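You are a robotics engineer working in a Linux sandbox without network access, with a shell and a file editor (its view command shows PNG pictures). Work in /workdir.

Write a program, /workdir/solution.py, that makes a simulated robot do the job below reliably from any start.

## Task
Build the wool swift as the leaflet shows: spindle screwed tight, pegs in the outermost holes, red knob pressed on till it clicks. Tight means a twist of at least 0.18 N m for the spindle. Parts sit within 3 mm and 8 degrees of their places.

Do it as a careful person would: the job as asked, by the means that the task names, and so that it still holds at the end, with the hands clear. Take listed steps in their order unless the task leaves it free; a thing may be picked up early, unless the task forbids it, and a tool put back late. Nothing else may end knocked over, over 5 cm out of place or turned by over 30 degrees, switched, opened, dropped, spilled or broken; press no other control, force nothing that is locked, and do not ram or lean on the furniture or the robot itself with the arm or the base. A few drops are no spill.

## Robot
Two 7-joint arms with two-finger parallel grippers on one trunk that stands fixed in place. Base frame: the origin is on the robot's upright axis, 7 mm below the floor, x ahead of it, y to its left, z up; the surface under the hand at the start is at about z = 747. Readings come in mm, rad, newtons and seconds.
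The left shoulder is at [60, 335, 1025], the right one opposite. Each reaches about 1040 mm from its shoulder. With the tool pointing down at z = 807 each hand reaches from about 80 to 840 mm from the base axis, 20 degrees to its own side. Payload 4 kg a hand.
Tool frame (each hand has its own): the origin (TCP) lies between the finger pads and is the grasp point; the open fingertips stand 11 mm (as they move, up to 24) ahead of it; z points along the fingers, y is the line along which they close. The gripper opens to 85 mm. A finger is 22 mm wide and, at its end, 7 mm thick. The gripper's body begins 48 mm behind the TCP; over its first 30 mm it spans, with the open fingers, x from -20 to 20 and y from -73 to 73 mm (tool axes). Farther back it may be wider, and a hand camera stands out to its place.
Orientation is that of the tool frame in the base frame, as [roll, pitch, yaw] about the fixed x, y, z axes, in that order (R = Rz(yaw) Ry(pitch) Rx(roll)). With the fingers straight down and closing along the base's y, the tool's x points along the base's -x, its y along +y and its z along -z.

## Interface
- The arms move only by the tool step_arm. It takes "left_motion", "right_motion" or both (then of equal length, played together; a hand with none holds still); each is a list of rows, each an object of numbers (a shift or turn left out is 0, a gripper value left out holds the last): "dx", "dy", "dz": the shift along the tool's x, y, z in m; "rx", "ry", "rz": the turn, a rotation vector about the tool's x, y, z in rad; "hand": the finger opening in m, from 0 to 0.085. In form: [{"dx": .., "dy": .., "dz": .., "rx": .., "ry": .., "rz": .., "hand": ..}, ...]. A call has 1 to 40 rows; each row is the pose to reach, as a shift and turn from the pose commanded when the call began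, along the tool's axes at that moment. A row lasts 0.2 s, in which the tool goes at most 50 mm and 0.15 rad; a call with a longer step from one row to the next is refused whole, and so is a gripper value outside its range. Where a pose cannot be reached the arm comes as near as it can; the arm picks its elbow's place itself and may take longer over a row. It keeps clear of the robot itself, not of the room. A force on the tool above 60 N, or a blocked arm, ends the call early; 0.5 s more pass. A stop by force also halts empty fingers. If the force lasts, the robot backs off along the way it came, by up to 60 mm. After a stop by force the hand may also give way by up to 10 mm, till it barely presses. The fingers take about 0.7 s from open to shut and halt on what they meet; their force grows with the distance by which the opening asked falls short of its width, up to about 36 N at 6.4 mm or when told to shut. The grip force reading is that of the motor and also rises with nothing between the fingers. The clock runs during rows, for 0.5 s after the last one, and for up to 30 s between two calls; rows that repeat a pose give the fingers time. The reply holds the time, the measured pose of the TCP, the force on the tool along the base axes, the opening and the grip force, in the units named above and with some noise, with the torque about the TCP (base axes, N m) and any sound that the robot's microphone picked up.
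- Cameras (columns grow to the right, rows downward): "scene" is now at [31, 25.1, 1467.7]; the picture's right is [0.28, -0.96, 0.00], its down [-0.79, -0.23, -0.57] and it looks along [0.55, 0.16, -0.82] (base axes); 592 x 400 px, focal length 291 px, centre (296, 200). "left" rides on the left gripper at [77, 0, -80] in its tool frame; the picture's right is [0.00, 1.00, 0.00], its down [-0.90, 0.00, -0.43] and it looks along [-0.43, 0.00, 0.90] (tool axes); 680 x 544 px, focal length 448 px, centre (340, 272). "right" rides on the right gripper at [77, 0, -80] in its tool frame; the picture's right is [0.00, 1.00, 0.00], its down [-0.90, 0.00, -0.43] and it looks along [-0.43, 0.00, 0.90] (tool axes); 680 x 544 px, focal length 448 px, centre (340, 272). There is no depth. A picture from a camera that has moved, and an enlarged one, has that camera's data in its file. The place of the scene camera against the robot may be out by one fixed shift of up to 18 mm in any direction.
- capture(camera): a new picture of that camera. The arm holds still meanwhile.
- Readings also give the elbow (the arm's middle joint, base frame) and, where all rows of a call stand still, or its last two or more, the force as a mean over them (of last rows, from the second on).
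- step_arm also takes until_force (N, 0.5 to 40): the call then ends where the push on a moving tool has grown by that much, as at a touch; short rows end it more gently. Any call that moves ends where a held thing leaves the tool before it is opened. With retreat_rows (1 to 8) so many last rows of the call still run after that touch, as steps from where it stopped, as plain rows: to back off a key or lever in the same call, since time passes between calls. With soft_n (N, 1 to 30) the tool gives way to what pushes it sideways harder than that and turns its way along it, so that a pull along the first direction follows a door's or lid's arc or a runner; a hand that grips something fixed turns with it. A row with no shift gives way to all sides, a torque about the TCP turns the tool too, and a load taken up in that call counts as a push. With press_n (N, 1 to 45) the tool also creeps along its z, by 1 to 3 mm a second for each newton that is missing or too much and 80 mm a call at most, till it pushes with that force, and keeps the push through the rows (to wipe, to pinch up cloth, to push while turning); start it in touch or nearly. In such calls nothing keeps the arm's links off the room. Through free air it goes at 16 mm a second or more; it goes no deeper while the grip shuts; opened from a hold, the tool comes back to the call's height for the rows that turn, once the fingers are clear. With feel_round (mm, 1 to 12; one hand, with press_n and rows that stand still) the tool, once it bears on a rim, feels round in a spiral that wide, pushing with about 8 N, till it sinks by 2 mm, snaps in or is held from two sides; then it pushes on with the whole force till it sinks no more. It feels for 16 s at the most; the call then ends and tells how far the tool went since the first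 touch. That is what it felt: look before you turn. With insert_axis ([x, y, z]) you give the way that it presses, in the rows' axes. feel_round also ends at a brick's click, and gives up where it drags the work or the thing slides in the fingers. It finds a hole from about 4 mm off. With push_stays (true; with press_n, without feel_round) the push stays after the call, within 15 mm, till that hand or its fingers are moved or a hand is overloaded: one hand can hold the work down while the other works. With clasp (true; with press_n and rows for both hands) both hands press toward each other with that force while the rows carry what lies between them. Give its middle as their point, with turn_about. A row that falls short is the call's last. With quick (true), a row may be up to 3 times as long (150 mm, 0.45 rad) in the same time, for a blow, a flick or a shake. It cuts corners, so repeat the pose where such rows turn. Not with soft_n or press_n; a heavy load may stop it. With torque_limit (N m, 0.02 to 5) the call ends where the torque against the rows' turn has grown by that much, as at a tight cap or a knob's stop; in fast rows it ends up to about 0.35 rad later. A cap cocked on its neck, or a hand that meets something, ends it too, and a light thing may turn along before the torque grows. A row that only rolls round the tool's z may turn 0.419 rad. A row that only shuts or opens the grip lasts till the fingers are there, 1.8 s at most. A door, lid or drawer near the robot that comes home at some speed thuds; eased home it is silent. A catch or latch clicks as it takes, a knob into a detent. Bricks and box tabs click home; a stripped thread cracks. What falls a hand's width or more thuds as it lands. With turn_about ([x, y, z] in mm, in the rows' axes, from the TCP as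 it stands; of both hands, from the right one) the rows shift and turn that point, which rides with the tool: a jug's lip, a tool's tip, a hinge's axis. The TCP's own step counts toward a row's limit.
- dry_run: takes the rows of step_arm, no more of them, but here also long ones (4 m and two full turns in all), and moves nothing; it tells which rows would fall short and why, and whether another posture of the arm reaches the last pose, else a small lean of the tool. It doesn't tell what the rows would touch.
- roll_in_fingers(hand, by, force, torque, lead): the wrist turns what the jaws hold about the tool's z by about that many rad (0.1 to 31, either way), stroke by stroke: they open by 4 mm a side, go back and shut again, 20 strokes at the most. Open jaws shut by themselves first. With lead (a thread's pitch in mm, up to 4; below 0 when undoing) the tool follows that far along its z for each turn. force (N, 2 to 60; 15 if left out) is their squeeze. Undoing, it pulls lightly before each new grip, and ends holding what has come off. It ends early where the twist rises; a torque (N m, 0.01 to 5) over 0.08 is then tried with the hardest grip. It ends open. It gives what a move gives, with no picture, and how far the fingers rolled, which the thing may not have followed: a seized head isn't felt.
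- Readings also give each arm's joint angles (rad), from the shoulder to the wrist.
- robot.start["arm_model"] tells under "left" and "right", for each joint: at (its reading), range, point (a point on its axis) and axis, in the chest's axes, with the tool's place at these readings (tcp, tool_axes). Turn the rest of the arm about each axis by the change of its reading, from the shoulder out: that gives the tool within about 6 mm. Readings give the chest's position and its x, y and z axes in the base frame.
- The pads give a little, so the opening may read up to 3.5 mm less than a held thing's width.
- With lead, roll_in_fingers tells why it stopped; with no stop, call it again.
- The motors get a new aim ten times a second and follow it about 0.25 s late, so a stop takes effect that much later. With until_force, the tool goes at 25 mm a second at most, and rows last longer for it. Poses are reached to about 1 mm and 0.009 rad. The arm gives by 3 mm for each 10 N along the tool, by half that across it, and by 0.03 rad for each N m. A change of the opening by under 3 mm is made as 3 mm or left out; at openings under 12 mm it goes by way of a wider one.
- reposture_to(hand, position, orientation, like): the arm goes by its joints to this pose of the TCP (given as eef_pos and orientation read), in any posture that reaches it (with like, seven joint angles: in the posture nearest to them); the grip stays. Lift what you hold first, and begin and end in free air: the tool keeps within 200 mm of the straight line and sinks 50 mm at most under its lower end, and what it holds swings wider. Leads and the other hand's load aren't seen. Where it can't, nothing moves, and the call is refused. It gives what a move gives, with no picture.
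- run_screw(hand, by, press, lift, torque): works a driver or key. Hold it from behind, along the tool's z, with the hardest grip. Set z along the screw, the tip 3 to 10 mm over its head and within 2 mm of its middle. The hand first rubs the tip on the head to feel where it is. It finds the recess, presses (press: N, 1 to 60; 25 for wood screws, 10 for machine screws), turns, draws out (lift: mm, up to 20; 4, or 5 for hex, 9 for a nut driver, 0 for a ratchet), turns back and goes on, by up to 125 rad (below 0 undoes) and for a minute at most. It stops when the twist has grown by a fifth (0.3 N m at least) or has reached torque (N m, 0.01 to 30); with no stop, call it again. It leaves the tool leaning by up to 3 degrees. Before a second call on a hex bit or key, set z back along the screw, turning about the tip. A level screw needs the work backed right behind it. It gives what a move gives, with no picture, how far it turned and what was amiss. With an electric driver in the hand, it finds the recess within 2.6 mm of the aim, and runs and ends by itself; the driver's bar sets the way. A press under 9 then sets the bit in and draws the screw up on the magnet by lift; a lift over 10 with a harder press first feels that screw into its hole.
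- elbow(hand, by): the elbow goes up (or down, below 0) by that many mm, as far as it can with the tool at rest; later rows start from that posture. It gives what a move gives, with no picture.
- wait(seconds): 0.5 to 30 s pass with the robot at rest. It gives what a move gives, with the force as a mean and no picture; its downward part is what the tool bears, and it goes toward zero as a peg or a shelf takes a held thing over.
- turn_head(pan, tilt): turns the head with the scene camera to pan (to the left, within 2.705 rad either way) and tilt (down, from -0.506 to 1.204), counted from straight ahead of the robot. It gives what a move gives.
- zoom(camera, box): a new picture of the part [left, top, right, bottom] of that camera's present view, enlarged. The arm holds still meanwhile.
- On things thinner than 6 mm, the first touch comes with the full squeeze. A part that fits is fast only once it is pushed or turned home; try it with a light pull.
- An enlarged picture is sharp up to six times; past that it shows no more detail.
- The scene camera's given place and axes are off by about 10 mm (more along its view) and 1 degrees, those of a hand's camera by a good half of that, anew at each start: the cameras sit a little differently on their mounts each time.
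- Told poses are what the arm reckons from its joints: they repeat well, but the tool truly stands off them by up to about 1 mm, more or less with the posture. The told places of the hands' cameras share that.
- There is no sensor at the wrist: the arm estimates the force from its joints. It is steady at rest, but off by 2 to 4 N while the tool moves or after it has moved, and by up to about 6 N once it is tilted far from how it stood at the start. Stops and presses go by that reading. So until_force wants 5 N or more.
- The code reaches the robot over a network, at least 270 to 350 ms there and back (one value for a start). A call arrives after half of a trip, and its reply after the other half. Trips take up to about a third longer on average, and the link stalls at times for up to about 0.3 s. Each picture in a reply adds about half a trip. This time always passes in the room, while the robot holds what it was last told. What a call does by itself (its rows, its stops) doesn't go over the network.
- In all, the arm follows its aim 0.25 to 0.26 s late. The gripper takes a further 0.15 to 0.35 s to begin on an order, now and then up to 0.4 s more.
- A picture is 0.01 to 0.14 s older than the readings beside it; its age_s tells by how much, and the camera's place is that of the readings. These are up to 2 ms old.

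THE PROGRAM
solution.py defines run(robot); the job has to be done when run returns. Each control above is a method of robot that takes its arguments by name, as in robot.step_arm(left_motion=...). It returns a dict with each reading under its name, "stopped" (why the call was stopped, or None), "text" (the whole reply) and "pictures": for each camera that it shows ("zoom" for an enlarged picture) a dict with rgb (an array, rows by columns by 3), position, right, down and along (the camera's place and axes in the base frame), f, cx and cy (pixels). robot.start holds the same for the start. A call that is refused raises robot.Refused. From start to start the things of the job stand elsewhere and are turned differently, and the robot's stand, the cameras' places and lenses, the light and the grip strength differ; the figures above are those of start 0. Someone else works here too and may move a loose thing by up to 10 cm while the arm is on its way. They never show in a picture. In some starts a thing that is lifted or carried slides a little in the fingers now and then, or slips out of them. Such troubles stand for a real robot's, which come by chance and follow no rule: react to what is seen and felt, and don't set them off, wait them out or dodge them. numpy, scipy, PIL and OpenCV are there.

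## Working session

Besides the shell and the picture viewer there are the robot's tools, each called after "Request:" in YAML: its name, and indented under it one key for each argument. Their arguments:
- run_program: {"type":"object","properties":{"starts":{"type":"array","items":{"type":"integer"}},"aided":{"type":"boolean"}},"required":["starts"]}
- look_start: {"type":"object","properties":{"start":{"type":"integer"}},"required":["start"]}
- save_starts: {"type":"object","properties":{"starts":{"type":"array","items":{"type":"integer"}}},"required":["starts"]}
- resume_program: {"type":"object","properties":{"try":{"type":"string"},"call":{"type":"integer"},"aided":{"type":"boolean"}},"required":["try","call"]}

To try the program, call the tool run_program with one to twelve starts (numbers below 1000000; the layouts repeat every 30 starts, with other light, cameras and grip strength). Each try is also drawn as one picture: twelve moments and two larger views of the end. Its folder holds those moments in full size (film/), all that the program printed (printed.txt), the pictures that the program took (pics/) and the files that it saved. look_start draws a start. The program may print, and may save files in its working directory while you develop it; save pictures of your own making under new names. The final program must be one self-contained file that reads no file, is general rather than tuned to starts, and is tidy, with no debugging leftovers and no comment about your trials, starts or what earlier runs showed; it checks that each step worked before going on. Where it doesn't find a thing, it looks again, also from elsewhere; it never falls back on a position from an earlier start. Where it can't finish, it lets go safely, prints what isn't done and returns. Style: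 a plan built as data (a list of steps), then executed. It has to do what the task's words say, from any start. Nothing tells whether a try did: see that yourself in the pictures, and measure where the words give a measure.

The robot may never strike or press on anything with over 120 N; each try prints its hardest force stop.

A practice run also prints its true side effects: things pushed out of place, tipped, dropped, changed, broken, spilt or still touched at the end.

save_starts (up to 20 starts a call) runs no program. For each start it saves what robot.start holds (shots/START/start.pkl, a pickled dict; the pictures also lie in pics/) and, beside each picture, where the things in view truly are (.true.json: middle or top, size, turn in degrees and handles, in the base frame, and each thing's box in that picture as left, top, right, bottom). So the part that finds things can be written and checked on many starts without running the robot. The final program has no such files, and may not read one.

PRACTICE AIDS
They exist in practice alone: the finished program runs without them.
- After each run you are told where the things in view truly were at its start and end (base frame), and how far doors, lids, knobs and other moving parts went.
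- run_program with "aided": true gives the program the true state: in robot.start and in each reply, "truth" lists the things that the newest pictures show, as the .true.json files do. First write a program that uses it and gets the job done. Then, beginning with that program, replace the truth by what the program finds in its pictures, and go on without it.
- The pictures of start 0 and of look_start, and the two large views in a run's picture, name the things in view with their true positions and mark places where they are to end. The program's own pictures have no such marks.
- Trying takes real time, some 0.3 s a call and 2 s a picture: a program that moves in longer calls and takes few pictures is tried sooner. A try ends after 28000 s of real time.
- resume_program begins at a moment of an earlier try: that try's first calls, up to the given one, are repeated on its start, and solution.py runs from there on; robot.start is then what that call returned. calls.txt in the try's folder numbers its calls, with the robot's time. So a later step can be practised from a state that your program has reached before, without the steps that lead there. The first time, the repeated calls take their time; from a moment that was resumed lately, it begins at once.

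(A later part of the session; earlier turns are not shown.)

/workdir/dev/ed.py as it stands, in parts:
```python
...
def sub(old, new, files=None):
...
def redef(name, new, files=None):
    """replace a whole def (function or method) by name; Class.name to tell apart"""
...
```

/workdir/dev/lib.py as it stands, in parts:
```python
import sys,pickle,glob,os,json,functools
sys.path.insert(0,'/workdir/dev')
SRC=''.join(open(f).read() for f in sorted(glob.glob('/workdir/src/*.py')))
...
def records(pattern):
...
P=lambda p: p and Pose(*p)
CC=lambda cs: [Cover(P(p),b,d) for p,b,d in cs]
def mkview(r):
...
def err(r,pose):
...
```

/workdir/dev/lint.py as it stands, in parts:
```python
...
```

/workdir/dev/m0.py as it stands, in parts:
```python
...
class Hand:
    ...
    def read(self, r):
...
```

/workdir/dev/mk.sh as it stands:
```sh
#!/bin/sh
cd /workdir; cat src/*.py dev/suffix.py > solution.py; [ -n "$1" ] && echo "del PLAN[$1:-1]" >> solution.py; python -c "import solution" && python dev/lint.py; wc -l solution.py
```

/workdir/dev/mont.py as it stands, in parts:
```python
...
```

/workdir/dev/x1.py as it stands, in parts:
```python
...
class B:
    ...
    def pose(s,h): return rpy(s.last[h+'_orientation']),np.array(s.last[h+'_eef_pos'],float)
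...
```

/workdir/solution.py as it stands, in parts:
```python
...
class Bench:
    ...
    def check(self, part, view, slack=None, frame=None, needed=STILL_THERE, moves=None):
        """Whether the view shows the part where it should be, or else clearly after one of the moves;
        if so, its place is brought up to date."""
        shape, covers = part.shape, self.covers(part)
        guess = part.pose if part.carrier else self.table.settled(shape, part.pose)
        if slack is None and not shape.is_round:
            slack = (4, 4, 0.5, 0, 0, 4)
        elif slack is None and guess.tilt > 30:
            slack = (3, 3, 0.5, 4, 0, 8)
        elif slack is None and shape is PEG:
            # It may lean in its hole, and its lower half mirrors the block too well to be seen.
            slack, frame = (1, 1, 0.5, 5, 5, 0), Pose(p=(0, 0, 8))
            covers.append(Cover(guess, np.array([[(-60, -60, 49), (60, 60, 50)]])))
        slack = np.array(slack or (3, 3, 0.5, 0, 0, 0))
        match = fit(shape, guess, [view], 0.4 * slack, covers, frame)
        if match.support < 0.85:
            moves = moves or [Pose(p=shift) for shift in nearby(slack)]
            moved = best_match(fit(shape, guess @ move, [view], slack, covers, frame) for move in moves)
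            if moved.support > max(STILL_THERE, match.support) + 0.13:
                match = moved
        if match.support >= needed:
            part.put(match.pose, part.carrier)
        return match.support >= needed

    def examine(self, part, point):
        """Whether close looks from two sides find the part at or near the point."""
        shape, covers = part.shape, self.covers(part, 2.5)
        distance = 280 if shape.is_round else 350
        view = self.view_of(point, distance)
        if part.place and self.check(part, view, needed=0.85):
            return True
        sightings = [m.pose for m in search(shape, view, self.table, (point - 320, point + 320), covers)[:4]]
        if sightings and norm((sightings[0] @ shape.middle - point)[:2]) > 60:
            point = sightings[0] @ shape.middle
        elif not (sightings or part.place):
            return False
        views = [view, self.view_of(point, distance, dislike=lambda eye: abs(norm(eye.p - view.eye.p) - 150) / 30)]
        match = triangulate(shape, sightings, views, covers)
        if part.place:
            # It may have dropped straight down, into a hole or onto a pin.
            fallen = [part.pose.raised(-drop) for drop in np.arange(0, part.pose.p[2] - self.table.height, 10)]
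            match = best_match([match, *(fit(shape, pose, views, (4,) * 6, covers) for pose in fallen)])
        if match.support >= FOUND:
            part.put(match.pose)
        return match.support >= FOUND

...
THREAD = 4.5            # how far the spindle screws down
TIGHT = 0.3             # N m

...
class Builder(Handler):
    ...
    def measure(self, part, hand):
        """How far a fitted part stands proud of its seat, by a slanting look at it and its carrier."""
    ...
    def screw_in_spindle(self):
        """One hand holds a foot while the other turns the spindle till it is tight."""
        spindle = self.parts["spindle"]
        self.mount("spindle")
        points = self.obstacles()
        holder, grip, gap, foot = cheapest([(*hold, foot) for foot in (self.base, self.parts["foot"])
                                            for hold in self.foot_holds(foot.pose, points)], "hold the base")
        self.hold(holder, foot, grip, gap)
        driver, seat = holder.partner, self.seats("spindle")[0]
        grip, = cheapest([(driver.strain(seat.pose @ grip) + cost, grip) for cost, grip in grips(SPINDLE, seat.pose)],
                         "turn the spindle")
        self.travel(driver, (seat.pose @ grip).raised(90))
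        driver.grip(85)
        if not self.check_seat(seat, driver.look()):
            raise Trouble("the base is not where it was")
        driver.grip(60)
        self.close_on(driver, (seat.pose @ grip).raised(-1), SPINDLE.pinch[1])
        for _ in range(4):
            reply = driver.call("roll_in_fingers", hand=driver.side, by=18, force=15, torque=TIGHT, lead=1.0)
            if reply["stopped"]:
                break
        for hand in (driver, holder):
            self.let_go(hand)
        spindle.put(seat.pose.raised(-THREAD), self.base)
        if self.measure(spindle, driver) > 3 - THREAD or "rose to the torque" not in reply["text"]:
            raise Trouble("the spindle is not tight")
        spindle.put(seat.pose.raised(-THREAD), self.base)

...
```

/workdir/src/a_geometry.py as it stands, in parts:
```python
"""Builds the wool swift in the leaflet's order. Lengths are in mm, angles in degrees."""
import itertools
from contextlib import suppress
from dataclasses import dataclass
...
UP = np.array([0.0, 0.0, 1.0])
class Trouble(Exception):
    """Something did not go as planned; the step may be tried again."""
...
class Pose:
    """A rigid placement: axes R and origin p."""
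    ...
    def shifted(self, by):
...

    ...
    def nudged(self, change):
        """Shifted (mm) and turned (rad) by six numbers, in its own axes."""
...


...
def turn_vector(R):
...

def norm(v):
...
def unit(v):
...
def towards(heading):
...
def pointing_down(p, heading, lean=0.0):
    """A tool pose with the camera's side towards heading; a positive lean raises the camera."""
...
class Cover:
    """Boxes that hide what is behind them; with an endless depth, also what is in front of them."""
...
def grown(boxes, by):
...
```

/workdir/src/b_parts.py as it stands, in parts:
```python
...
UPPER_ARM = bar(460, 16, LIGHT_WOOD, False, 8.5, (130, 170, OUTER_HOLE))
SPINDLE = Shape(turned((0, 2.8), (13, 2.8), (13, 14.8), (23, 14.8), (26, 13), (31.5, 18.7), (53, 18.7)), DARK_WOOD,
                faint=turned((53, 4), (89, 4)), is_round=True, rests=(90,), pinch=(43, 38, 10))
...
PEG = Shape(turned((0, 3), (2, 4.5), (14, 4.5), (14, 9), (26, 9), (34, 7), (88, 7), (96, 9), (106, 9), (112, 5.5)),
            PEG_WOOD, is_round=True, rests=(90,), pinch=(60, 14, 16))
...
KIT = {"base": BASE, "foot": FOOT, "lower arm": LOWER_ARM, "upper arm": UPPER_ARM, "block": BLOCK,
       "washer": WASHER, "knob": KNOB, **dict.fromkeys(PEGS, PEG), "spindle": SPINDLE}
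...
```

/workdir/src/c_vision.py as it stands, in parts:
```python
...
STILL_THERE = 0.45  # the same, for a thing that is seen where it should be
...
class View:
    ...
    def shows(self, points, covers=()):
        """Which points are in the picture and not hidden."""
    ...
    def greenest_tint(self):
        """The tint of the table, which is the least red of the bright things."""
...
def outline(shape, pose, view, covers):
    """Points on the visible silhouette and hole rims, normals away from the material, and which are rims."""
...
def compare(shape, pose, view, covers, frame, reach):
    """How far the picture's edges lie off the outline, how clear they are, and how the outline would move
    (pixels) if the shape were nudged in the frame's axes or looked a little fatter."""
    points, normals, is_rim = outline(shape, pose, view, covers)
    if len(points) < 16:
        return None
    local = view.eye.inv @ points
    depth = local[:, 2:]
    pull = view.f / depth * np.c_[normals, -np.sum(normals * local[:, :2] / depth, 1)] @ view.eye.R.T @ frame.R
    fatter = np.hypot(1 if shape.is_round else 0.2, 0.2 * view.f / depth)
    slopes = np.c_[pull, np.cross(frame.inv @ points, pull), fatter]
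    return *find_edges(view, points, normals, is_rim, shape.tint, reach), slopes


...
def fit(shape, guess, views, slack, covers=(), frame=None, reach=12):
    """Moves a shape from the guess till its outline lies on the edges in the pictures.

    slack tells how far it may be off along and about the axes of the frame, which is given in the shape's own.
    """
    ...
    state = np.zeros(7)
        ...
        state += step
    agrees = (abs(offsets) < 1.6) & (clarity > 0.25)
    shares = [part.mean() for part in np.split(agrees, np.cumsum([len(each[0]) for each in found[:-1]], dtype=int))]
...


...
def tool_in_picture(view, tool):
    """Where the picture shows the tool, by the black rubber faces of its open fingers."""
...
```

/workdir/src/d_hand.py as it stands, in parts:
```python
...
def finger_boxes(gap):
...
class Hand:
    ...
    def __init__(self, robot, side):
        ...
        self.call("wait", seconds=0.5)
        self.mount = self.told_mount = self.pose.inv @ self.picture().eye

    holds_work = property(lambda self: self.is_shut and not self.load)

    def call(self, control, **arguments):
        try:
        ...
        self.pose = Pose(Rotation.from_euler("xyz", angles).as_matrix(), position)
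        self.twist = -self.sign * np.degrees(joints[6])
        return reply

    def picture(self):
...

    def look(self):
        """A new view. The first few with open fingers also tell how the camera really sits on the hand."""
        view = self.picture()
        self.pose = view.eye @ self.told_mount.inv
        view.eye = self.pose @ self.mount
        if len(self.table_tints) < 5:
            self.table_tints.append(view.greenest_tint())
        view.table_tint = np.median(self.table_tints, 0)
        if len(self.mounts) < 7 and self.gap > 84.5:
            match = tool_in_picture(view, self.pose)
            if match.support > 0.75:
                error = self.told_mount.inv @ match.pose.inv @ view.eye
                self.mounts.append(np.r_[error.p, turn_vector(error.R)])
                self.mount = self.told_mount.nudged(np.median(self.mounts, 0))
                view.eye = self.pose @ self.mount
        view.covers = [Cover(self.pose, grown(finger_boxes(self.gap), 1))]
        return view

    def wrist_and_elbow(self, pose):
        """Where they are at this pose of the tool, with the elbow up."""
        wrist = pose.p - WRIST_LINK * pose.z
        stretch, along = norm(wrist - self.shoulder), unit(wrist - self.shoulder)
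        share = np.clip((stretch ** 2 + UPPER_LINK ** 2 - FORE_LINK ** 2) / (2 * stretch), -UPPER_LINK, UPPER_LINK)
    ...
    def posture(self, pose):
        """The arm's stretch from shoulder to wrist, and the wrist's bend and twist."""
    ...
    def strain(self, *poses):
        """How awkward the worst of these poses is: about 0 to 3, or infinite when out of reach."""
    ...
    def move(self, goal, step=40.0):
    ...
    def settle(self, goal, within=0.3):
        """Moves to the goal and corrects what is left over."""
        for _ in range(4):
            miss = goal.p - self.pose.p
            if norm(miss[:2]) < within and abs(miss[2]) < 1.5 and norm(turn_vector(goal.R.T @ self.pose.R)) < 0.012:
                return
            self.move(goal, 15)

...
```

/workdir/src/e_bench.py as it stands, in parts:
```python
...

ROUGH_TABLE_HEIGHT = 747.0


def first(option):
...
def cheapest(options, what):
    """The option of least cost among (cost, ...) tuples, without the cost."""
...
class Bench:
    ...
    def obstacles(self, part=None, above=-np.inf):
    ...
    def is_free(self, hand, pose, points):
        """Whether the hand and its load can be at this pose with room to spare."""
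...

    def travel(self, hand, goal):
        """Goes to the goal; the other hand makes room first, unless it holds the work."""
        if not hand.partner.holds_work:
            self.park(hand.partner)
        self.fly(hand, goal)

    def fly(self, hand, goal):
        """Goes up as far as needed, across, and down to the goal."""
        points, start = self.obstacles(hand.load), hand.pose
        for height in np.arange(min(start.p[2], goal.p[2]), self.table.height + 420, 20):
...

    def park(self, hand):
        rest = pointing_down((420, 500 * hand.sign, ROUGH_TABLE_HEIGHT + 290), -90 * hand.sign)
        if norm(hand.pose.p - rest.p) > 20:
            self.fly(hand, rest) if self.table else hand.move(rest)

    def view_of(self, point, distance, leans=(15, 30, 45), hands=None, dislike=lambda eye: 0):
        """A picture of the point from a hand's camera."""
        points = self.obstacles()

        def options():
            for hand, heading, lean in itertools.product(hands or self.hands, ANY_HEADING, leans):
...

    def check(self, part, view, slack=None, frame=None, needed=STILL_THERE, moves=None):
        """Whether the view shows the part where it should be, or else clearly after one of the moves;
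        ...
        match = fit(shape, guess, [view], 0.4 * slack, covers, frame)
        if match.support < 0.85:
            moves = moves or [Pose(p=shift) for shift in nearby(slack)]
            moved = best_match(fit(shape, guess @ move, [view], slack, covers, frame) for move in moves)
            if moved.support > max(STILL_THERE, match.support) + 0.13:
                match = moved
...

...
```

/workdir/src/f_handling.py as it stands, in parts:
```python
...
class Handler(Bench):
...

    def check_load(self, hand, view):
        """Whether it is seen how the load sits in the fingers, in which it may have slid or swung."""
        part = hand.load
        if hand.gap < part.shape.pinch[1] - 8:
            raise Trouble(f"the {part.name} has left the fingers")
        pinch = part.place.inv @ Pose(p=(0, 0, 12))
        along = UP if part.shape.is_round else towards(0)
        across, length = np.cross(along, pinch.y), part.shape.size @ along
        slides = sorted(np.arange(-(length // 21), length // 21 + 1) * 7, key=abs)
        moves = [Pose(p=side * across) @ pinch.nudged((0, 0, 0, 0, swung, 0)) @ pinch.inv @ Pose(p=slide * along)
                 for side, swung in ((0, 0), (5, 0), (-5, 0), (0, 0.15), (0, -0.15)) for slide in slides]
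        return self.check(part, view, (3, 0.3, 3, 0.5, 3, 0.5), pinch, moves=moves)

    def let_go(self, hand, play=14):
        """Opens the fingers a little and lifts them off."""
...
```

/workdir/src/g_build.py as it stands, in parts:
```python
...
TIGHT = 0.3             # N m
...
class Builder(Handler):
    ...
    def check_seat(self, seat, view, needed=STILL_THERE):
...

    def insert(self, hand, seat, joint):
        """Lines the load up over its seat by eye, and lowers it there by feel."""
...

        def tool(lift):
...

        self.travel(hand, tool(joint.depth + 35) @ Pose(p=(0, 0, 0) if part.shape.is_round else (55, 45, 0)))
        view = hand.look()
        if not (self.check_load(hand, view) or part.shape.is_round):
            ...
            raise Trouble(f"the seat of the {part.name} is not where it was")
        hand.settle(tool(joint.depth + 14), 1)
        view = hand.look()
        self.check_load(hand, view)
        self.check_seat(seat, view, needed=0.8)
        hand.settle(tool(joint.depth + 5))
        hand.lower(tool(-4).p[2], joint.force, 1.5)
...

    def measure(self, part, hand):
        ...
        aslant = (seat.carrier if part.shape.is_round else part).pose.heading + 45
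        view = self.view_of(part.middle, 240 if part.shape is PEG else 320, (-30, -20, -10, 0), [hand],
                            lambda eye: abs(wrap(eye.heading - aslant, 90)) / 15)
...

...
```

View /workdir/tmp/m.png

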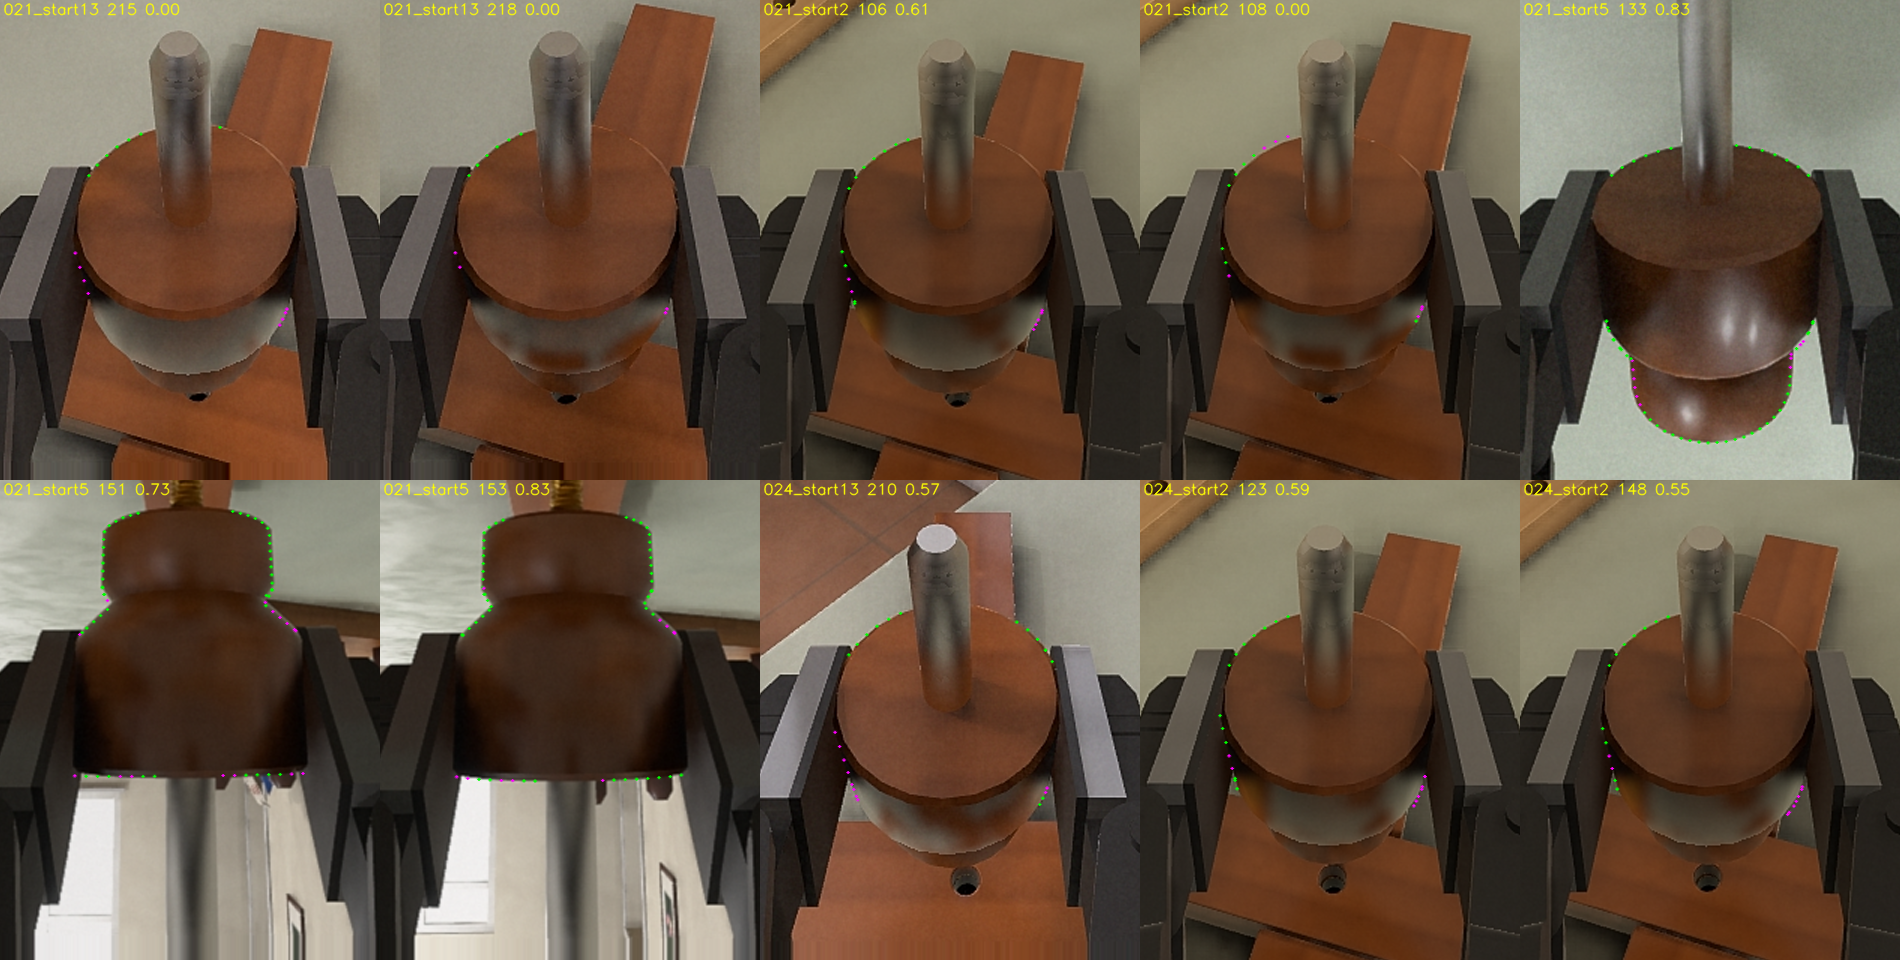

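```bash
cd /workdir && for r in 8 13; do grep -E "out of reach" runs/024_start$r/trace.txt | grep -v elbo | cut -c1-330; for n in $(grep -E "out of reach" runs/024_start$r/trace.txt | grep -v elbo | cut -d' ' -f1); do awk -v n=$n '$1>=n-4 && $1<=n' runs/024_start$r/joints.txt; done; done; python - <<'E'
import pickle,numpy as np
s=pickle.load(open('/workdir/shots/0/start.pkl','rb'))
for side in ('left','right'):
    m=s['arm_model'][side]
    print(m.keys())
    for j in m['joints']: print(np.round(np.degrees(j['at'])), np.round(np.degrees(j['range'])), np.round(j['point']), np.round(j['axis'],2))
E
```

```text
184 544     step r [703.7, -59.5, 949.7] F [-0.3, -0.7, -0.2] g 84.8  ['right hand out of reach, approached as far as the arm can: row 3 (row 3: joint 1 at its end (1 is at the shoulder); short by 17.0 mm and 0.105 rad)']
204 582     step r [703.7, -60.0, 950.5] F [-0.5, -0.8, -0.3] g 84.8  ['right hand out of reach, approached as far as the arm can: row 3 (row 3: joint 1 at its end (1 is at the shoulder); short by 17.0 mm and 0.105 rad)']
181 step_arm r 175 -56 118 59 51 73 -15 | 695 -79 954 | 406 -344 1264
182 elbow r 175 -56 118 59 51 73 -15 | 695 -79 954 | 406 -344 1264
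184 step_arm r 175 -68 93 61 81 85 -33 | 704 -60 950 | 446 -349 1191
201 step_arm r 175 -56 118 60 51 72 -16 | 696 -79 954 | 406 -343 1265
202 elbow r 175 -56 118 60 51 72 -16 | 696 -79 954 | 405 -343 1265
204 step_arm r 175 -69 90 61 83 86 -34 | 704 -60 950 | 449 -349 1185
305 654     step r [493.2, -187.7, 891.2] F [0.8, -1.5, 0.7] g 85.1  ['right hand out of reach, approached as far as the arm can: row 7 (row 7: joint 1 at its end (1 is at the shoulder); short by 6.0 mm and 0.052 rad)']
301 step_arm r 149 -28 121 112 45 49 -67 | 504 -259 927 | 234 -417 1398
302 elbow r 159 -23 138 111 34 43 -56 | 504 -259 927 | 214 -372 1414
303 step_arm r 157 -23 136 112 36 43 -57 | 502 -260 926 | 214 -377 1414
305 step_arm r 175 -67 94 107 85 111 -145 | 493 -188 891 | 445 -349 1195
dict_keys(['at', 'range', 'point', 'axis', 'slides', 'tcp', 'tool_axes'])Traceback (most recent call last):
  File "<stdin>", line 6, in <module>
KeyError: 'joints'
```

```bash
cd /workdir && python - <<'E'
import pickle,numpy as np
s=pickle.load(open('/workdir/shots/0/start.pkl','rb'))
for side in ('left','right'):
    m=s['arm_model'][side]
    for k in range(7): print(np.round(np.degrees(m['at'][k])), np.round(np.degrees(m['range'][k])), np.round(m['point'][k]), np.round(m['axis'][k],2))
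E
awk '$3=="r" && $1>=150 && $1<=181' runs/024_start8/joints.txt; echo; for d in runs/02[34]*; do echo $d $(awk '$5<0 {n++} $9<0 {m++} END {print n+0, m+0, NR}' $d/joints.txt); done
```

```text
-3.0 [-175.  175.] [  60.  330. -128.] [ 0.  0. -1.]
30.0 [-126.  126.] [ 60. 335.   0.] [-0.06  1.    0.  ]
-38.0 [-175.  175.] [164. 348. 183.] [0.5  0.03 0.87]
76.0 [  2. 145.] [265. 348. 367.] [ 0.5   0.81 -0.31]
18.0 [-175.  175.] [430. 226. 334.] [ 0.81 -0.56 -0.17]
80.0 [-117.  117.] [516. 167. 315.] [0.57 0.82 0.  ]
145.0 [-175.  175.] [516. 167. 148.] [ 0.  0. -1.]
-17.0 [-175.  175.] [  60. -330. -128.] [0. 0. 1.]
28.0 [-126.  126.] [  58. -335.    0.] [0.3  0.95 0.  ]
-51.0 [-175.  175.] [ 152. -371.  185.] [-0.45  0.14 -0.88]
82.0 [  2. 145.] [ 244. -396.  373.] [-0.46  0.81  0.37]
22.0 [-175.  175.] [ 412. -276.  337.] [-0.82 -0.55  0.18]
80.0 [-117.  117.] [ 498. -218.  318.] [-0.56  0.83 -0.  ]
146.0 [-175.  175.] [ 498. -218.  151.] [-0.  0.  1.]
150 step_arm r 34 39 2 100 -2 41 -46 | 453 -76 807 | 281 -188 1354
151 roll_in_fingers r 62 46 47 101 -43 52 -170 | 456 -77 805 | 212 -63 1312
152 roll_in_fingers r 62 47 48 102 -43 52 -170 | 456 -76 804 | 210 -60 1310
153 roll_in_fingers r 36 39 6 100 -6 41 -43 | 456 -76 805 | 276 -178 1352
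154 step_arm r 36 39 6 100 -6 41 -43 | 456 -76 805 | 276 -178 1352
155 step_arm r 37 32 7 96 -5 52 -44 | 456 -76 880 | 240 -201 1382
161 step_arm r 6 35 10 76 -30 88 -50 | 517 -192 990 | 302 -310 1369
162 step_arm r 6 35 10 76 -30 88 -50 | 517 -192 989 | 302 -310 1369
164 wait r 6 35 10 76 -30 88 -50 | 517 -192 989 | 302 -310 1369
165 wait r 6 35 10 76 -30 88 -50 | 517 -192 989 | 302 -310 1369
166 step_arm r 45 15 3 109 14 45 -52 | 409 -78 956 | 140 -257 1431
168 step_arm r 100 37 32 107 31 55 -124 | 335 -10 907 | 20 -74 1356
169 elbow r 96 36 25 107 35 57 -127 | 335 -9 906 | 41 -79 1362
171 step_arm r 100 -32 96 95 32 83 83 | 419 -500 1039 | 110 -545 1383
172 elbow r 116 -16 134 94 12 74 106 | 419 -500 1039 | 125 -423 1430
173 step_arm r 117 -16 134 94 12 74 105 | 419 -499 1037 | 125 -424 1430
174 turn_head r 116 -16 134 94 12 74 106 | 419 -499 1037 | 125 -424 1430
181 step_arm r 175 -56 118 59 51 73 -15 | 695 -79 954 | 406 -344 1264

runs/023_start13 1 0 157
runs/024_start13 23 0 215
runs/024_start2 0 0 173
runs/024_start8 22 0 146
```

```bash
cd /workdir && for d in runs/02[1-4]*; do echo $d $(awk '$9<20 {n++} ($8>100||$8<-100) {m++} ($10>160||$10<-160)&&$2!="roll_in_fingers" {k++} END {print n+0, m+0, k+0, NR}' $d/joints.txt); done; cat runs/02[1-4]*/joints.txt | awk '$9<20 || $8>100 || $8<-100' | awk 'NR%4==1' | head -20; grep -h " l .*| 420 500" runs/024*/joints.txt | head -2
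```

```text
runs/021_start13 0 0 0 198
runs/021_start2 3 0 0 248
runs/021_start5 3 0 0 360
runs/021_start8 13 0 0 110
runs/022_start13 0 0 0 47
runs/022_start2 0 0 0 37
runs/022_start8 0 0 0 54
runs/023_start13 0 0 0 157
runs/024_start13 1 0 0 215
runs/024_start2 7 0 0 173
runs/024_start8 1 0 0 146
127 step_arm l -7 48 -26 117 -58 10 -57 | 482 103 762 | 366 373 1310
130 step_arm r -28 35 -19 132 25 4 18 | 422 -367 770 | 270 -450 1369
113 step_arm l 93 56 48 107 23 9 90 | 482 -75 818 | 48 -19 1259
117 step_arm l 93 56 48 107 23 9 89 | 482 -75 812 | 47 -23 1254
121 step_arm l 93 57 47 107 23 8 88 | 480 -71 803 | 48 -26 1249
38 step_arm r 63 41 10 83 42 19 -63 | 543 230 942 | 194 -84 1339
182 step_arm l 20 55 -32 106 -68 3 122 | 400 -145 762 | 383 217 1269
5 step_arm l -27 13 -2 93 0 74 115 | 420 500 1037 | 143 379 1434
106 step_arm l -21 13 6 93 -1 74 117 | 420 500 1037 | 147 370 1435
```

```bash
cd /workdir && grep "roll r" runs/024_start8/trace.txt | cut -c130-700; cat > tmp/e.py <<'E'
import sys; sys.path.insert(0,'/workdir/dev')
from ed import *
sub("import itertools\n","import copy\nimport itertools\n")
sub("(26, 13), (31.5, 18.7)","(26, 13), (31, 18.7)")
sub("if len(points) < 16:","if len(points) < 10:")
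sub("    agrees = (abs(offsets) < 1.6) & (clarity > 0.25)","    agrees = (abs(offsets) < np.maximum(1.6, 0.5 * norm(slopes[:, :3]))) & (clarity > 0.25)")
sub('''        self.mount = self.told_mount = self.pose.inv @ self.picture().eye

    holds_work = property(lambda self: self.is_shut and not self.load)
''','''        self.view = self.picture()
        self.mount = self.told_mount = self.pose.inv @ self.view.eye

    holds_work = property(lambda self: self.is_shut and not self.load)
    twist = property(lambda self: -self.sign * self.joints[6])
    is_wound_up = property(lambda self: self.joints[1::2].min() < -3 or abs(self.joints[:6:2]).max() > 140)
''')
sub("        self.twist = -self.sign * np.degrees(joints[6])\n","        self.joints = np.degrees(joints)\n")
redef('Hand.look','''
    def look(self):
        """A new view. The first few with open fingers also tell how the camera really sits on the hand."""
        self.view = self.picture()
        self.pose = self.view.eye @ self.told_mount.inv
        if len(self.table_tints) < 5:
            self.table_tints.append(self.view.greenest_tint())
        self.view.eye, self.view.table_tint = self.pose @ self.mount, np.median(self.table_tints, 0)
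        if len(self.mounts) < 7 and self.gap > 84.5:
            match = tool_in_picture(self.view, self.pose)
            if match.support > 0.75:
                error = self.told_mount.inv @ match.pose.inv @ self.view.eye
                self.mounts.append(np.r_[error.p, turn_vector(error.R)])
                self.mount = self.told_mount.nudged(np.median(self.mounts, 0))
        return self.view_from(self.pose)

    def view_from(self, pose):
        """The last picture, with the camera and the fingers where they are at this pose of the tool."""
        view = copy.copy(self.view)
        view.eye, view.covers = pose @ self.mount, [Cover(pose, grown(finger_boxes(self.gap), 1))]
        return view
''')
redef('travel','''
    def travel(self, hand, goal):
        """Goes to the goal; the other hand makes room first, unless it holds the work."""
        if not hand.partner.holds_work:
            self.park(hand.partner)
        if hand.is_wound_up:
            self.park(hand)
        self.fly(hand, goal)
''')
redef('park','''
    def park(self, hand):
        """Goes aside, out of the head's view, and there takes up the arm's usual posture."""
        rest = pointing_down((460, 510 * hand.sign, ROUGH_TABLE_HEIGHT + 270), -90 * hand.sign)
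        if norm(hand.pose.p - rest.p) > 20:
            self.fly(hand, rest) if self.table else hand.move(rest)
        if hand.is_wound_up:
            hand.call("reposture_to", hand=hand.side, position=rest.p.tolist(), like=USUAL_POSTURE,
                      orientation=Rotation.from_matrix(rest.R).as_euler("xyz").tolist())
''')
sub("ROUGH_TABLE_HEIGHT = 747.0\n","ROUGH_TABLE_HEIGHT = 747.0\nUSUAL_POSTURE = [-0.4, 0.35, 0.0, 1.55, 0.0, 1.25, 2.0]\n")
sub("needed=STILL_THERE, moves=None):","needed=STILL_THERE, moves=None, trusted=0.85):")
sub("        if match.support < 0.85:\n","        if match.support < trusted:\n")
sub("if moved.support > max(STILL_THERE, match.support) + 0.13:","if moved.support > max(0.65, match.support + 0.15):")
redef('check_load','''
    def check_load(self, hand, view):
        """Whether it is seen how the load sits in the fingers, in which it may have slid or swung."""
        part = hand.load
        if hand.gap < part.shape.pinch[1] - 8:
            raise Trouble(f"the {part.name} has left the fingers")
        grip, along = part.place.inv, UP if part.shape.is_round else towards(0)
        across, length = unit(np.cross(along, grip.y)), part.shape.size @ along
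        pinch = Pose(np.column_stack([along, np.cross(across, along), across]), grip @ (0, 0, 12))
        slides = sorted(np.arange(-(length // 21) - 1, length // 21 + 2) * 6, key=abs)
        moves = [Pose(p=side * across) @ pinch.nudged((0, 0, 0, 0, swung, 0)) @ pinch.inv @ Pose(p=slide * along)
                 for side, swung in ((0, 0), (5, 0), (-5, 0), (0, 0.15), (0, -0.15)) for slide in slides]
        return self.check(part, view, (3, 0.3, 2.4, 0.5, 3, 0.5), pinch, moves=moves, trusted=0.6)
''')
sub('''    def insert(self, hand, seat, joint):''','''    def lookout(self, hand, tool, seat):
        """A pose near the tool's from which the camera sees the load and its seat side by side."""
        part, points = hand.load, self.obstacles(hand.load)
        near, covers = points[norm(points - seat.pose.p) < 90], self.covers(part)

        def cost(pose):
            view, load = hand.view_from(pose), pose @ part.place
            return (norm(pose.p - tool.p) / 200 - 3 * view.shows(near, [Cover(load, part.shape.boxes)]).mean()
                    - 2 * view.shows(load @ part.shape.skin, covers).mean() + min(hand.strain(pose), 5) / 5)

        poses = [tool.shifted(aside * towards(heading) + up * UP)
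                 for aside in (10, 45, 85, 130) for heading in range(0, 360, 30) for up in (0, 50)]
        return cheapest([(cost(pose), pose) for pose in poses if self.is_free(hand, pose, points)], "see the seat")[0]

    def insert(self, hand, seat, joint):''')
sub('''        self.travel(hand, tool(joint.depth + 35) @ Pose(p=(0, 0, 0) if part.shape.is_round else (55, 45, 0)))
''','''        self.travel(hand, self.lookout(hand, tool(joint.depth + 20), seat))
''')
sub('''        hand.settle(tool(joint.depth + 14), 1)
        view = hand.look()
        self.check_load(hand, view)
        self.check_seat(seat, view, needed=0.8)
''','''        self.fly(hand, tool(joint.depth + 16))
''')
sub('''        for _ in range(4):
            reply = driver.call("roll_in_fingers", hand=driver.side, by=18, force=15, torque=TIGHT, lead=1.0)
            if reply["stopped"]:
                break
''','''        for _ in range(4):
            reply = driver.call("roll_in_fingers", hand=driver.side, by=18, force=15, torque=TIGHT, lead=1.0)
            if reply["stopped"]:
                break
''')
sub("240 if part.shape is PEG else 320, (-30","240 if part.shape.is_round else 320, (-30")
E
python tmp/e.py; cat > tmp/b2.py <<'E'
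exec(open('/workdir/dev/lib.py').read())
R=[r for r in records('02[1-4]*') if r['truth'] and r['name']=='spindle' and (r['held'] or P(r['guess']).tilt<20)]
for r in R:
    sh=KIT[r['name']]; v=mkview(r); g=P(r['guess'])
    if norm(err(r,g))>2.5: continue
    fr=P(r['frame'])
    if r['held']:
        ac=unit(np.cross(UP,fr.y)); fr=Pose(np.column_stack([UP,np.cross(ac,UP),ac]),fr.p)
    m=fit(sh,g,[v],0.4*np.array((3, 0.3, 2.4, 0.5, 3, 0.5)) if r['held'] else r['slack'],CC(r['covers']),fr)
    print(r['run'],r['n'],r['held'],err(r,g),err(r,m.pose),'%.2f'%m.support, len(outline(sh,g,v,CC(r['covers']))[0]))
E
python tmp/b2.py
```

```text
': 1.0} ['fingers rolled: 15.359', 'strokes: 6']
': 1.0} ['fingers rolled: 12.566', 'strokes: 5']
': 1.0} ['fingers rolled: 0.192', 'strokes: 2', 'stopped: the twist at the wrist rose to the torque asked for']
021_start13 215 True [-0.76  0.31 -1.26] [-0.76  0.31 -1.17] 0.50 16
021_start13 218 True [-0.63 -0.16 -1.12] [-0.64 -0.15 -1.04] 0.60 11
021_start2 106 True [-0.19  0.15  0.9 ] [-0.4   0.52  0.53] 0.61 18
021_start2 108 True [0.04 0.35 0.3 ] [-0.15  0.67 -0.08] 0.66 13
021_start2 149 False [-0.05 -0.04 -0.35] [ 0.06 -0.19 -1.47] 1.00 15
021_start5 133 True [-0.64 -0.99 -1.29] [-0.63 -0.98 -1.16] 0.88 60
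021_start5 151 True [0.43 0.13 1.47] [0.43 0.33 1.5 ] 0.83 63
021_start5 153 True [ 0.47 -0.66  0.27] [ 0.47 -0.65  0.31] 0.83 59
021_start5 194 False [1.06 0.76 0.3 ] [ 1.01  0.73 -0.61] 1.00 14
024_start13 210 True [-0.39 -0.37 -0.39] [-0.41 -0.35 -0.31] 0.57 23
024_start2 123 True [-0.57  0.56  0.67] [-0.53  0.5   0.69] 0.55 22
024_start2 148 True [-0.74  0.88  0.27] [-0.76  0.91  0.22] 0.50 20
024_start2 155 True [0.6  0.38 0.67] [0.61 0.28 0.38] 0.74 42
024_start2 187 True [0.62 0.78 0.31] [0.53 0.48 0.09] 0.74 64
024_start2 189 True [0.63 0.43 0.03] [0.59 0.24 0.1 ] 0.88 93
024_start2 230 False [-0.2   0.12  0.44] [-0.31  0.19 -0.4 ] 1.00 15
024_start8 122 True [ 0.22 -0.04 -0.43] [ 0.37 -0.03  0.25] 0.68 88
024_start8 163 False [-0.    0.23 -0.87] [ 0.05  0.13 -1.59] 1.00 15
024_start8 167 False [-0.    0.23 -0.87] [-0.    0.23 -0.87] 0.00 0
024_start8 183 False [-0.    0.23 -0.87] [-0.    0.23 -0.87] 0.00 0
024_start8 189 False [-0.    0.23 -0.87] [-0.    0.23 -0.87] 0.00 0
024_start8 203 False [-0.    0.23 -0.87] [-0.    0.23 -0.87] 0.00 0
```

```bash
cd /workdir && cat > tmp/e.py <<'E'
import sys; sys.path.insert(0,'/workdir/dev')
from ed import *
sub("moves=None, trusted=0.85):","moves=None, margin=0.15):")
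sub("or else clearly after one of the moves;","or better by the margin after one of the moves;")
sub("match.support < trusted:","match.support + margin < 1:")
sub("max(0.65, match.support + 0.15)","max(0.65, match.support + margin)")
sub("trusted=0.6)","margin=0.3)")
sub('''        for _ in range(4):
            reply = driver.call("roll_in_fingers", hand=driver.side, by=18, force=15, torque=TIGHT, lead=1.0)
            if reply["stopped"]:
                break
''','''        rolled = 0
        for _ in range(4):
            reply = driver.call("roll_in_fingers", hand=driver.side, by=18, force=15, torque=TIGHT, lead=PITCH)
            rolled += abs(reply["fingers rolled"])
            if reply["stopped"]:
                break
''')
sub('''        if self.measure(spindle, driver) > 3 - THREAD or "rose to the torque" not in reply["text"]:
''','''        is_down = rolled / (2 * np.pi) * PITCH > THREAD - 1.5 or self.measure(spindle, driver) < 2 - THREAD
        if not (is_down and "rose to the torque" in reply["text"]):
''')
sub("TIGHT = 0.3 ","PITCH = 1.0\nTIGHT = 0.3 ")
sub("*(fit(shape, pose, views, (4,) * 6, covers) for pose in fallen)])","*(fit(shape, p, views[1:], (1.5, 1.5, 5, 3, 3, 3), covers) for p in fallen)])")
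E
python tmp/e.py; dev/mk.sh; echo "ATTEMPTS = 3" >> solution.py
```

```text
1557 solution.py
```

Request:
run_program:
  starts: [8,13,2]
  aided: true

```text
start 8: the program ran to its end; ended at 382 s after 169 calls; force stops 0; side effects: none; picture: runs/025_start8/film.png
truly, at the start (base frame, mm): swift base middle [485.0, -110.0, 752.0], turned 7.0 degrees; cross foot middle [438.0, 86.0, 752.0], turned 42.0 degrees; thick washer middle [523.0, -386.0, 768.0], turned -172.0 degrees; swift arm middle [628.0, 272.0, 751.0], turned 6.0 degrees; swift arm middle [548.0, 378.0, 751.0], turned -8.0 degrees; skein peg middle [434.0, -333.0, 805.0], turned -172.0 degrees; skein peg middle [484.0, -326.0, 805.0], turned -172.0 degrees; skein peg middle [533.0, -318.0, 805.0], turned -172.0 degrees; skein peg middle [583.0, -311.0, 805.0], turned -172.0 degrees; spindle middle [273.0, -163.0, 762.0], turned 130.0 degrees; red knob middle [589.0, -376.0, 774.0], turned -82.0 degrees; drilled block middle [514.0, -357.0, 756.0], turned -82.0 degrees; wool ball middle [744.0, -551.0, 773.0], turned -133.0 degrees
truly, at the end (base frame, mm): swift base middle [486.0, -76.0, 752.0], turned 0.0 degrees; cross foot middle [430.0, 90.0, 752.0], turned 45.0 degrees; thick washer middle [523.0, -386.0, 768.0], turned -172.0 degrees; swift arm middle [628.0, 272.0, 751.0], turned 6.0 degrees; swift arm middle [548.0, 378.0, 751.0], turned -8.0 degrees; skein peg middle [434.0, -333.0, 805.0], turned -172.0 degrees; skein peg middle [484.0, -326.0, 805.0], turned -172.0 degrees; skein peg middle [533.0, -318.0, 805.0], turned -172.0 degrees; skein peg middle [583.0, -311.0, 805.0], turned -172.0 degrees; spindle middle [273.0, -163.0, 762.0],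 turned 130.0 degrees; red knob middle [589.0, -376.0, 774.0], turned -82.0 degrees; drilled block middle [514.0, -357.0, 756.0], turned -82.0 degrees; wool ball middle [744.0, -551.0, 773.0], turned -133.0 degrees; wool ball middle [790.0, -453.0, 773.0], turned 177.0 degrees
cross the foot over the base: it is not clear how the foot sits in the fingers
cross the foot over the base: it is not clear how the foot sits in the fingers
cross the foot over the base: it is not clear how the foot sits in the fingers
Not done: cross the foot over the base; screw the spindle in tight; put the washer on; put the lower arm on; cross the upper arm over it; press the knob on till it clicks; push peg 1 into an outermost hole; push peg 2 into an outermost hole; push peg 3 into an outermost hole; push peg 4 into an outermost hole; stand clear

start 13: the program ran to its end; ended at 544 s after 262 calls; force stops 0; side effects: none; picture: runs/025_start13/film.png
truly, at the start (base frame, mm): swift base middle [482.0, 123.0, 748.0], turned 78.0 degrees; cross foot middle [709.0, 254.0, 748.0], turned -12.0 degrees; thick washer middle [575.0, -356.0, 764.0], turned -153.0 degrees; swift arm middle [600.0, 440.0, 747.0], turned 176.0 degrees; swift arm middle [575.0, 360.0, 747.0], turned 4.0 degrees; skein peg middle [474.0, -333.0, 801.0], turned -153.0 degrees; skein peg middle [519.0, -311.0, 801.0], turned -153.0 degrees; skein peg middle [564.0, -289.0, 801.0], turned -153.0 degrees; skein peg middle [609.0, -266.0, 801.0], turned -153.0 degrees; spindle middle [537.0, -126.0, 758.0], turned 121.0 degrees; red knob middle [635.0, -326.0, 770.0], turned -63.0 degrees; drilled block middle [557.0, -331.0, 752.0], turned -63.0 degrees; leaflet middle [811.0,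 -49.0, 872.0], turned -77.0 degrees
truly, at the end (base frame, mm): swift base middle [440.0, 121.0, 748.0], turned 45.0 degrees; cross foot middle [460.0, -30.0, 776.0], turned -45.0 degrees; thick washer middle [575.0, -356.0, 764.0], turned -153.0 degrees; swift arm middle [600.0, 440.0, 747.0], turned 176.0 degrees; swift arm middle [575.0, 360.0, 747.0], turned 4.0 degrees; skein peg middle [474.0, -333.0, 801.0], turned -153.0 degrees; skein peg middle [519.0, -311.0, 801.0], turned -153.0 degrees; skein peg middle [564.0, -289.0, 801.0], turned -153.0 degrees; skein peg middle [609.0, -266.0, 801.0], turned -153.0 degrees; spindle middle [538.0, -126.0, 758.0], turned 121.0 degrees; red knob middle [635.0, -326.0, 770.0], turned -63.0 degrees; drilled block middle [557.0, -331.0, 752.0], turned -63.0 degrees
lay the base where there is room: the left fingers did not close on the part
lay the base where there is room: the right hand was stopped: stopped in row 8 (right hand): the held thing left the tool; the commanded pose is now the measured one
cross the foot over the base: it is not clear how the foot sits in the fingers
cross the foot over the base: it is not clear how the foot sits in the fingers
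cross the foot over the base: it is not clear how the foot sits in the fingers
Not done: cross the foot over the base; screw the spindle in tight; put the washer on; put the lower arm on; cross the upper arm over it; press the knob on till it clicks; push peg 1 into an outermost hole; push peg 2 into an outermost hole; push peg 3 into an outermost hole; push peg 4 into an outermost hole; stand clear

start 2: the program ran to its end; ended at 396 s after 191 calls; force stops 0; side effects: none; picture: runs/025_start2/film.png
truly, at the start (base frame, mm): swift base middle [556.0, 1.0, 741.0], turned 79.0 degrees; cross foot middle [450.0, 122.0, 741.0], turned -87.0 degrees; thick washer middle [514.0, -332.0, 757.0], turned 167.0 degrees; swift arm middle [674.0, 11.0, 740.0], turned 86.0 degrees; swift arm middle [696.0, 312.0, 740.0], turned -16.0 degrees; skein peg middle [450.0, -251.0, 794.0], turned 167.0 degrees; skein peg middle [499.0, -262.0, 794.0], turned 167.0 degrees; skein peg middle [548.0, -273.0, 794.0], turned 167.0 degrees; skein peg middle [597.0, -284.0, 794.0], turned 167.0 degrees; spindle middle [617.0, -467.0, 751.0], turned 120.0 degrees; red knob middle [579.0, -347.0, 763.0], turned -103.0 degrees; drilled block middle [516.0, -301.0, 745.0], turned -103.0 degrees; leaflet middle [847.0, -22.0, 865.0], turned -97.0 degrees
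truly, at the end (base frame, mm): swift base middle [513.0, -15.0, 741.0], turned 105.0 degrees; cross foot middle [550.0, 210.0, 749.0], turned 0.0 degrees; thick washer middle [514.0, -332.0, 757.0], turned 167.0 degrees; swift arm middle [674.0, 11.0, 740.0], turned 86.0 degrees; swift arm middle [696.0, 312.0, 740.0], turned -16.0 degrees; skein peg middle [450.0, -251.0, 794.0], turned 167.0 degrees; skein peg middle [499.0, -262.0, 794.0], turned 167.0 degrees; skein peg middle [548.0, -273.0, 794.0], turned 167.0 degrees; skein peg middle [597.0, -284.0, 794.0], turned 167.0 degrees; spindle middle [617.0, -467.0, 751.0], turned 120.0 degrees; red knob middle [579.0, -347.0, 763.0], turned -103.0 degrees; drilled block middle [516.0, -301.0, 745.0], turned -103.0 degrees; wool ball middle [778.0, -597.0, 762.0], turned -137.0 degrees; wool ball middle [829.0, -502.0, 762.0], turned 173.0 degrees
cross the foot over the base: it is not clear how the foot sits in the fingers
cross the foot over the base: it is not clear how the foot sits in the fingers
cross the foot over the base: it is not clear how the foot sits in the fingers
Not done: cross the foot over the base; screw the spindle in tight; put the washer on; put the lower arm on; cross the upper arm over it; press the knob on till it clicks; push peg 1 into an outermost hole; push peg 2 into an outermost hole; push peg 3 into an outermost hole; push peg 4 into an outermost hole; stand clear
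```

```bash
cd /workdir && for r in 8 13 2; do grep -E "HELD" runs/025_start$r/trace.txt | sed 's/  */ /g' | cut -c1-150; done; tail -4 runs/025_start13/trace.txt | cut -c1-200; python dev/mont.py tmp/m.png 3 0.6 $(for r in 8 13 2; do ls runs/025_start$r/fit*foot.jpg | head -1; done)
```

```text
79 174 see base HELD ok 0.98 [484. -74. 778.4] h0.3 t0.4 d [-0.7 -0. 0.3] [ 0. -0.3 -0. ] ERR [ 0.1 -0.1 -0.6]
94 204 see foot HELD FAIL 0.25 [494. -70.2 780.7] h90.3 t0.9 d [ 0.5 -0.2 0.4] [-0. 1.1 -0.2] ERR [0. 0.7 0.7]
118 262 see foot HELD FAIL 0.25 [493.7 -69.3 781.1] h89.7 t1.1 d [ 0.6 -0.1 0.5] [-0. 1. -0.1] ERR [-0.3 0.6 0.1]
123 275 see foot HELD ok 1.00 [429.4 90. 776.9] h45.4 t0.6 d [ 0. -0.1 0.8] [-0. -0.5 -0.1] ERR [ 0.5 0.1 -0.1]
158 355 see foot HELD FAIL 0.26 [494.4 -65.7 781.8] h89.4 t0.7 d [ 5.8 -0. -0.4] [ 0. -0.6 0. ] ERR [0.4 5.4 0.8]
163 367 see foot HELD ok 1.00 [428.5 90.1 776.8] h45.4 t0.3 d [ 0.5 -0. 0.4] [-0. -0.2 -0. ] ERR [ 0.6 0.2 -0.2]
159 330 see base HELD ok 0.97 [439.7 119.7 774. ] h45.3 t0.5 d [-0.5 0. 0.3] [-0. -0.3 0. ] ERR [-0.3 -1.3 -0. ]
181 375 see foot HELD FAIL 0.21 [475.1 72.9 761.2] h134.6 t9.8 d [50.4 -0. 15.6] [-0. -9.7 -0. ] 
205 427 see foot HELD FAIL 0.27 [438.8 111.6 768. ] h134.7 t7.6 d [-2.4 -0. 8. ] [ 0. -7.5 -0. ] ERR [-1.4 0.7 -0.1]
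210 439 see foot HELD ok 0.97 [461.1 -31.6 773.8] h134.9 t0.3 d [0.7 0. 0.6] [ 0. -0.3 0. ] ERR [ 0.1 -0.5 -0.2]
248 515 see foot HELD FAIL 0.23 [440. 108.8 776.1] h134.4 t1.7 d [-0. 0.1 0.7] [-0. -1.9 0.1] ERR [ 0.2 -0.4 -0.9]
253 527 see foot HELD ok 0.97 [458.9 -31.4 774.9] h134.5 t0.5 d [-0. 0. -0.7] [-0. 0.4 0. ] ERR [-0.1 -0.3 -0.1]
80 160 see base HELD ok 0.98 [515.1 -15.2 768. ] h105.0 t0.4 d [-0.1 -0. 0.4] [ 0. -0.3 -0. ] ERR [ 0.1 -0.2 1. ]
98 198 see foot HELD FAIL 0.39 [521.8 0.4 772.5] h-166.0 t5.1 d [4.7 0.5 4.5] [-0. -5. 0.5] ERR [ 6.6 1.6 -3.5]
135 272 see foot HELD FAIL 0.29 [499. -11.7 768. ] h-165.3 t6.4 d [-20. 0.1 2.4] [-0. -6.5 0.1] ERR [-17. -4.5 -1.1]
140 284 see foot HELD ok 1.00 [548.4 209.3 766.5] h180.0 t0.5 d [-0.9 0.1 0.5] [ 0. -0.2 0.1] ERR [ 0.5 -0.6 0.5]
179 369 see foot HELD FAIL 0.39 [517.2 -6.8 769.1] h14.1 t0.3 d [-0.1 0.2 2. ] [-0. -0.2 0.1] ERR [0.3 0.3 0.1]
184 381 see foot HELD ok 1.00 [547.9 209.9 767.1] h-0.0 t0.9 d [-0.4 0.1 1.1] [ 0. -0.6 0.1] ERR [ 0. -0.1 1.1]
257 533     step l [421.7, 8.0, 787.3] F [-0.7, 2.7, 0.2] g 30.1 {'until_force': 6} ["stopped in row 4 (left hand): touch; the commanded pose now lies on the row's line, as far along as the tool got"]
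257 533    short 23.7
260 537   see foot  ok 0.52 [459.6 -30.  762. ] h135.1 t0.0 d [-0.9  0.8  0. ] [-0.   0.   0.1] ERR [-0.4  0.  -5. ]
262 544 END cpu 63
```

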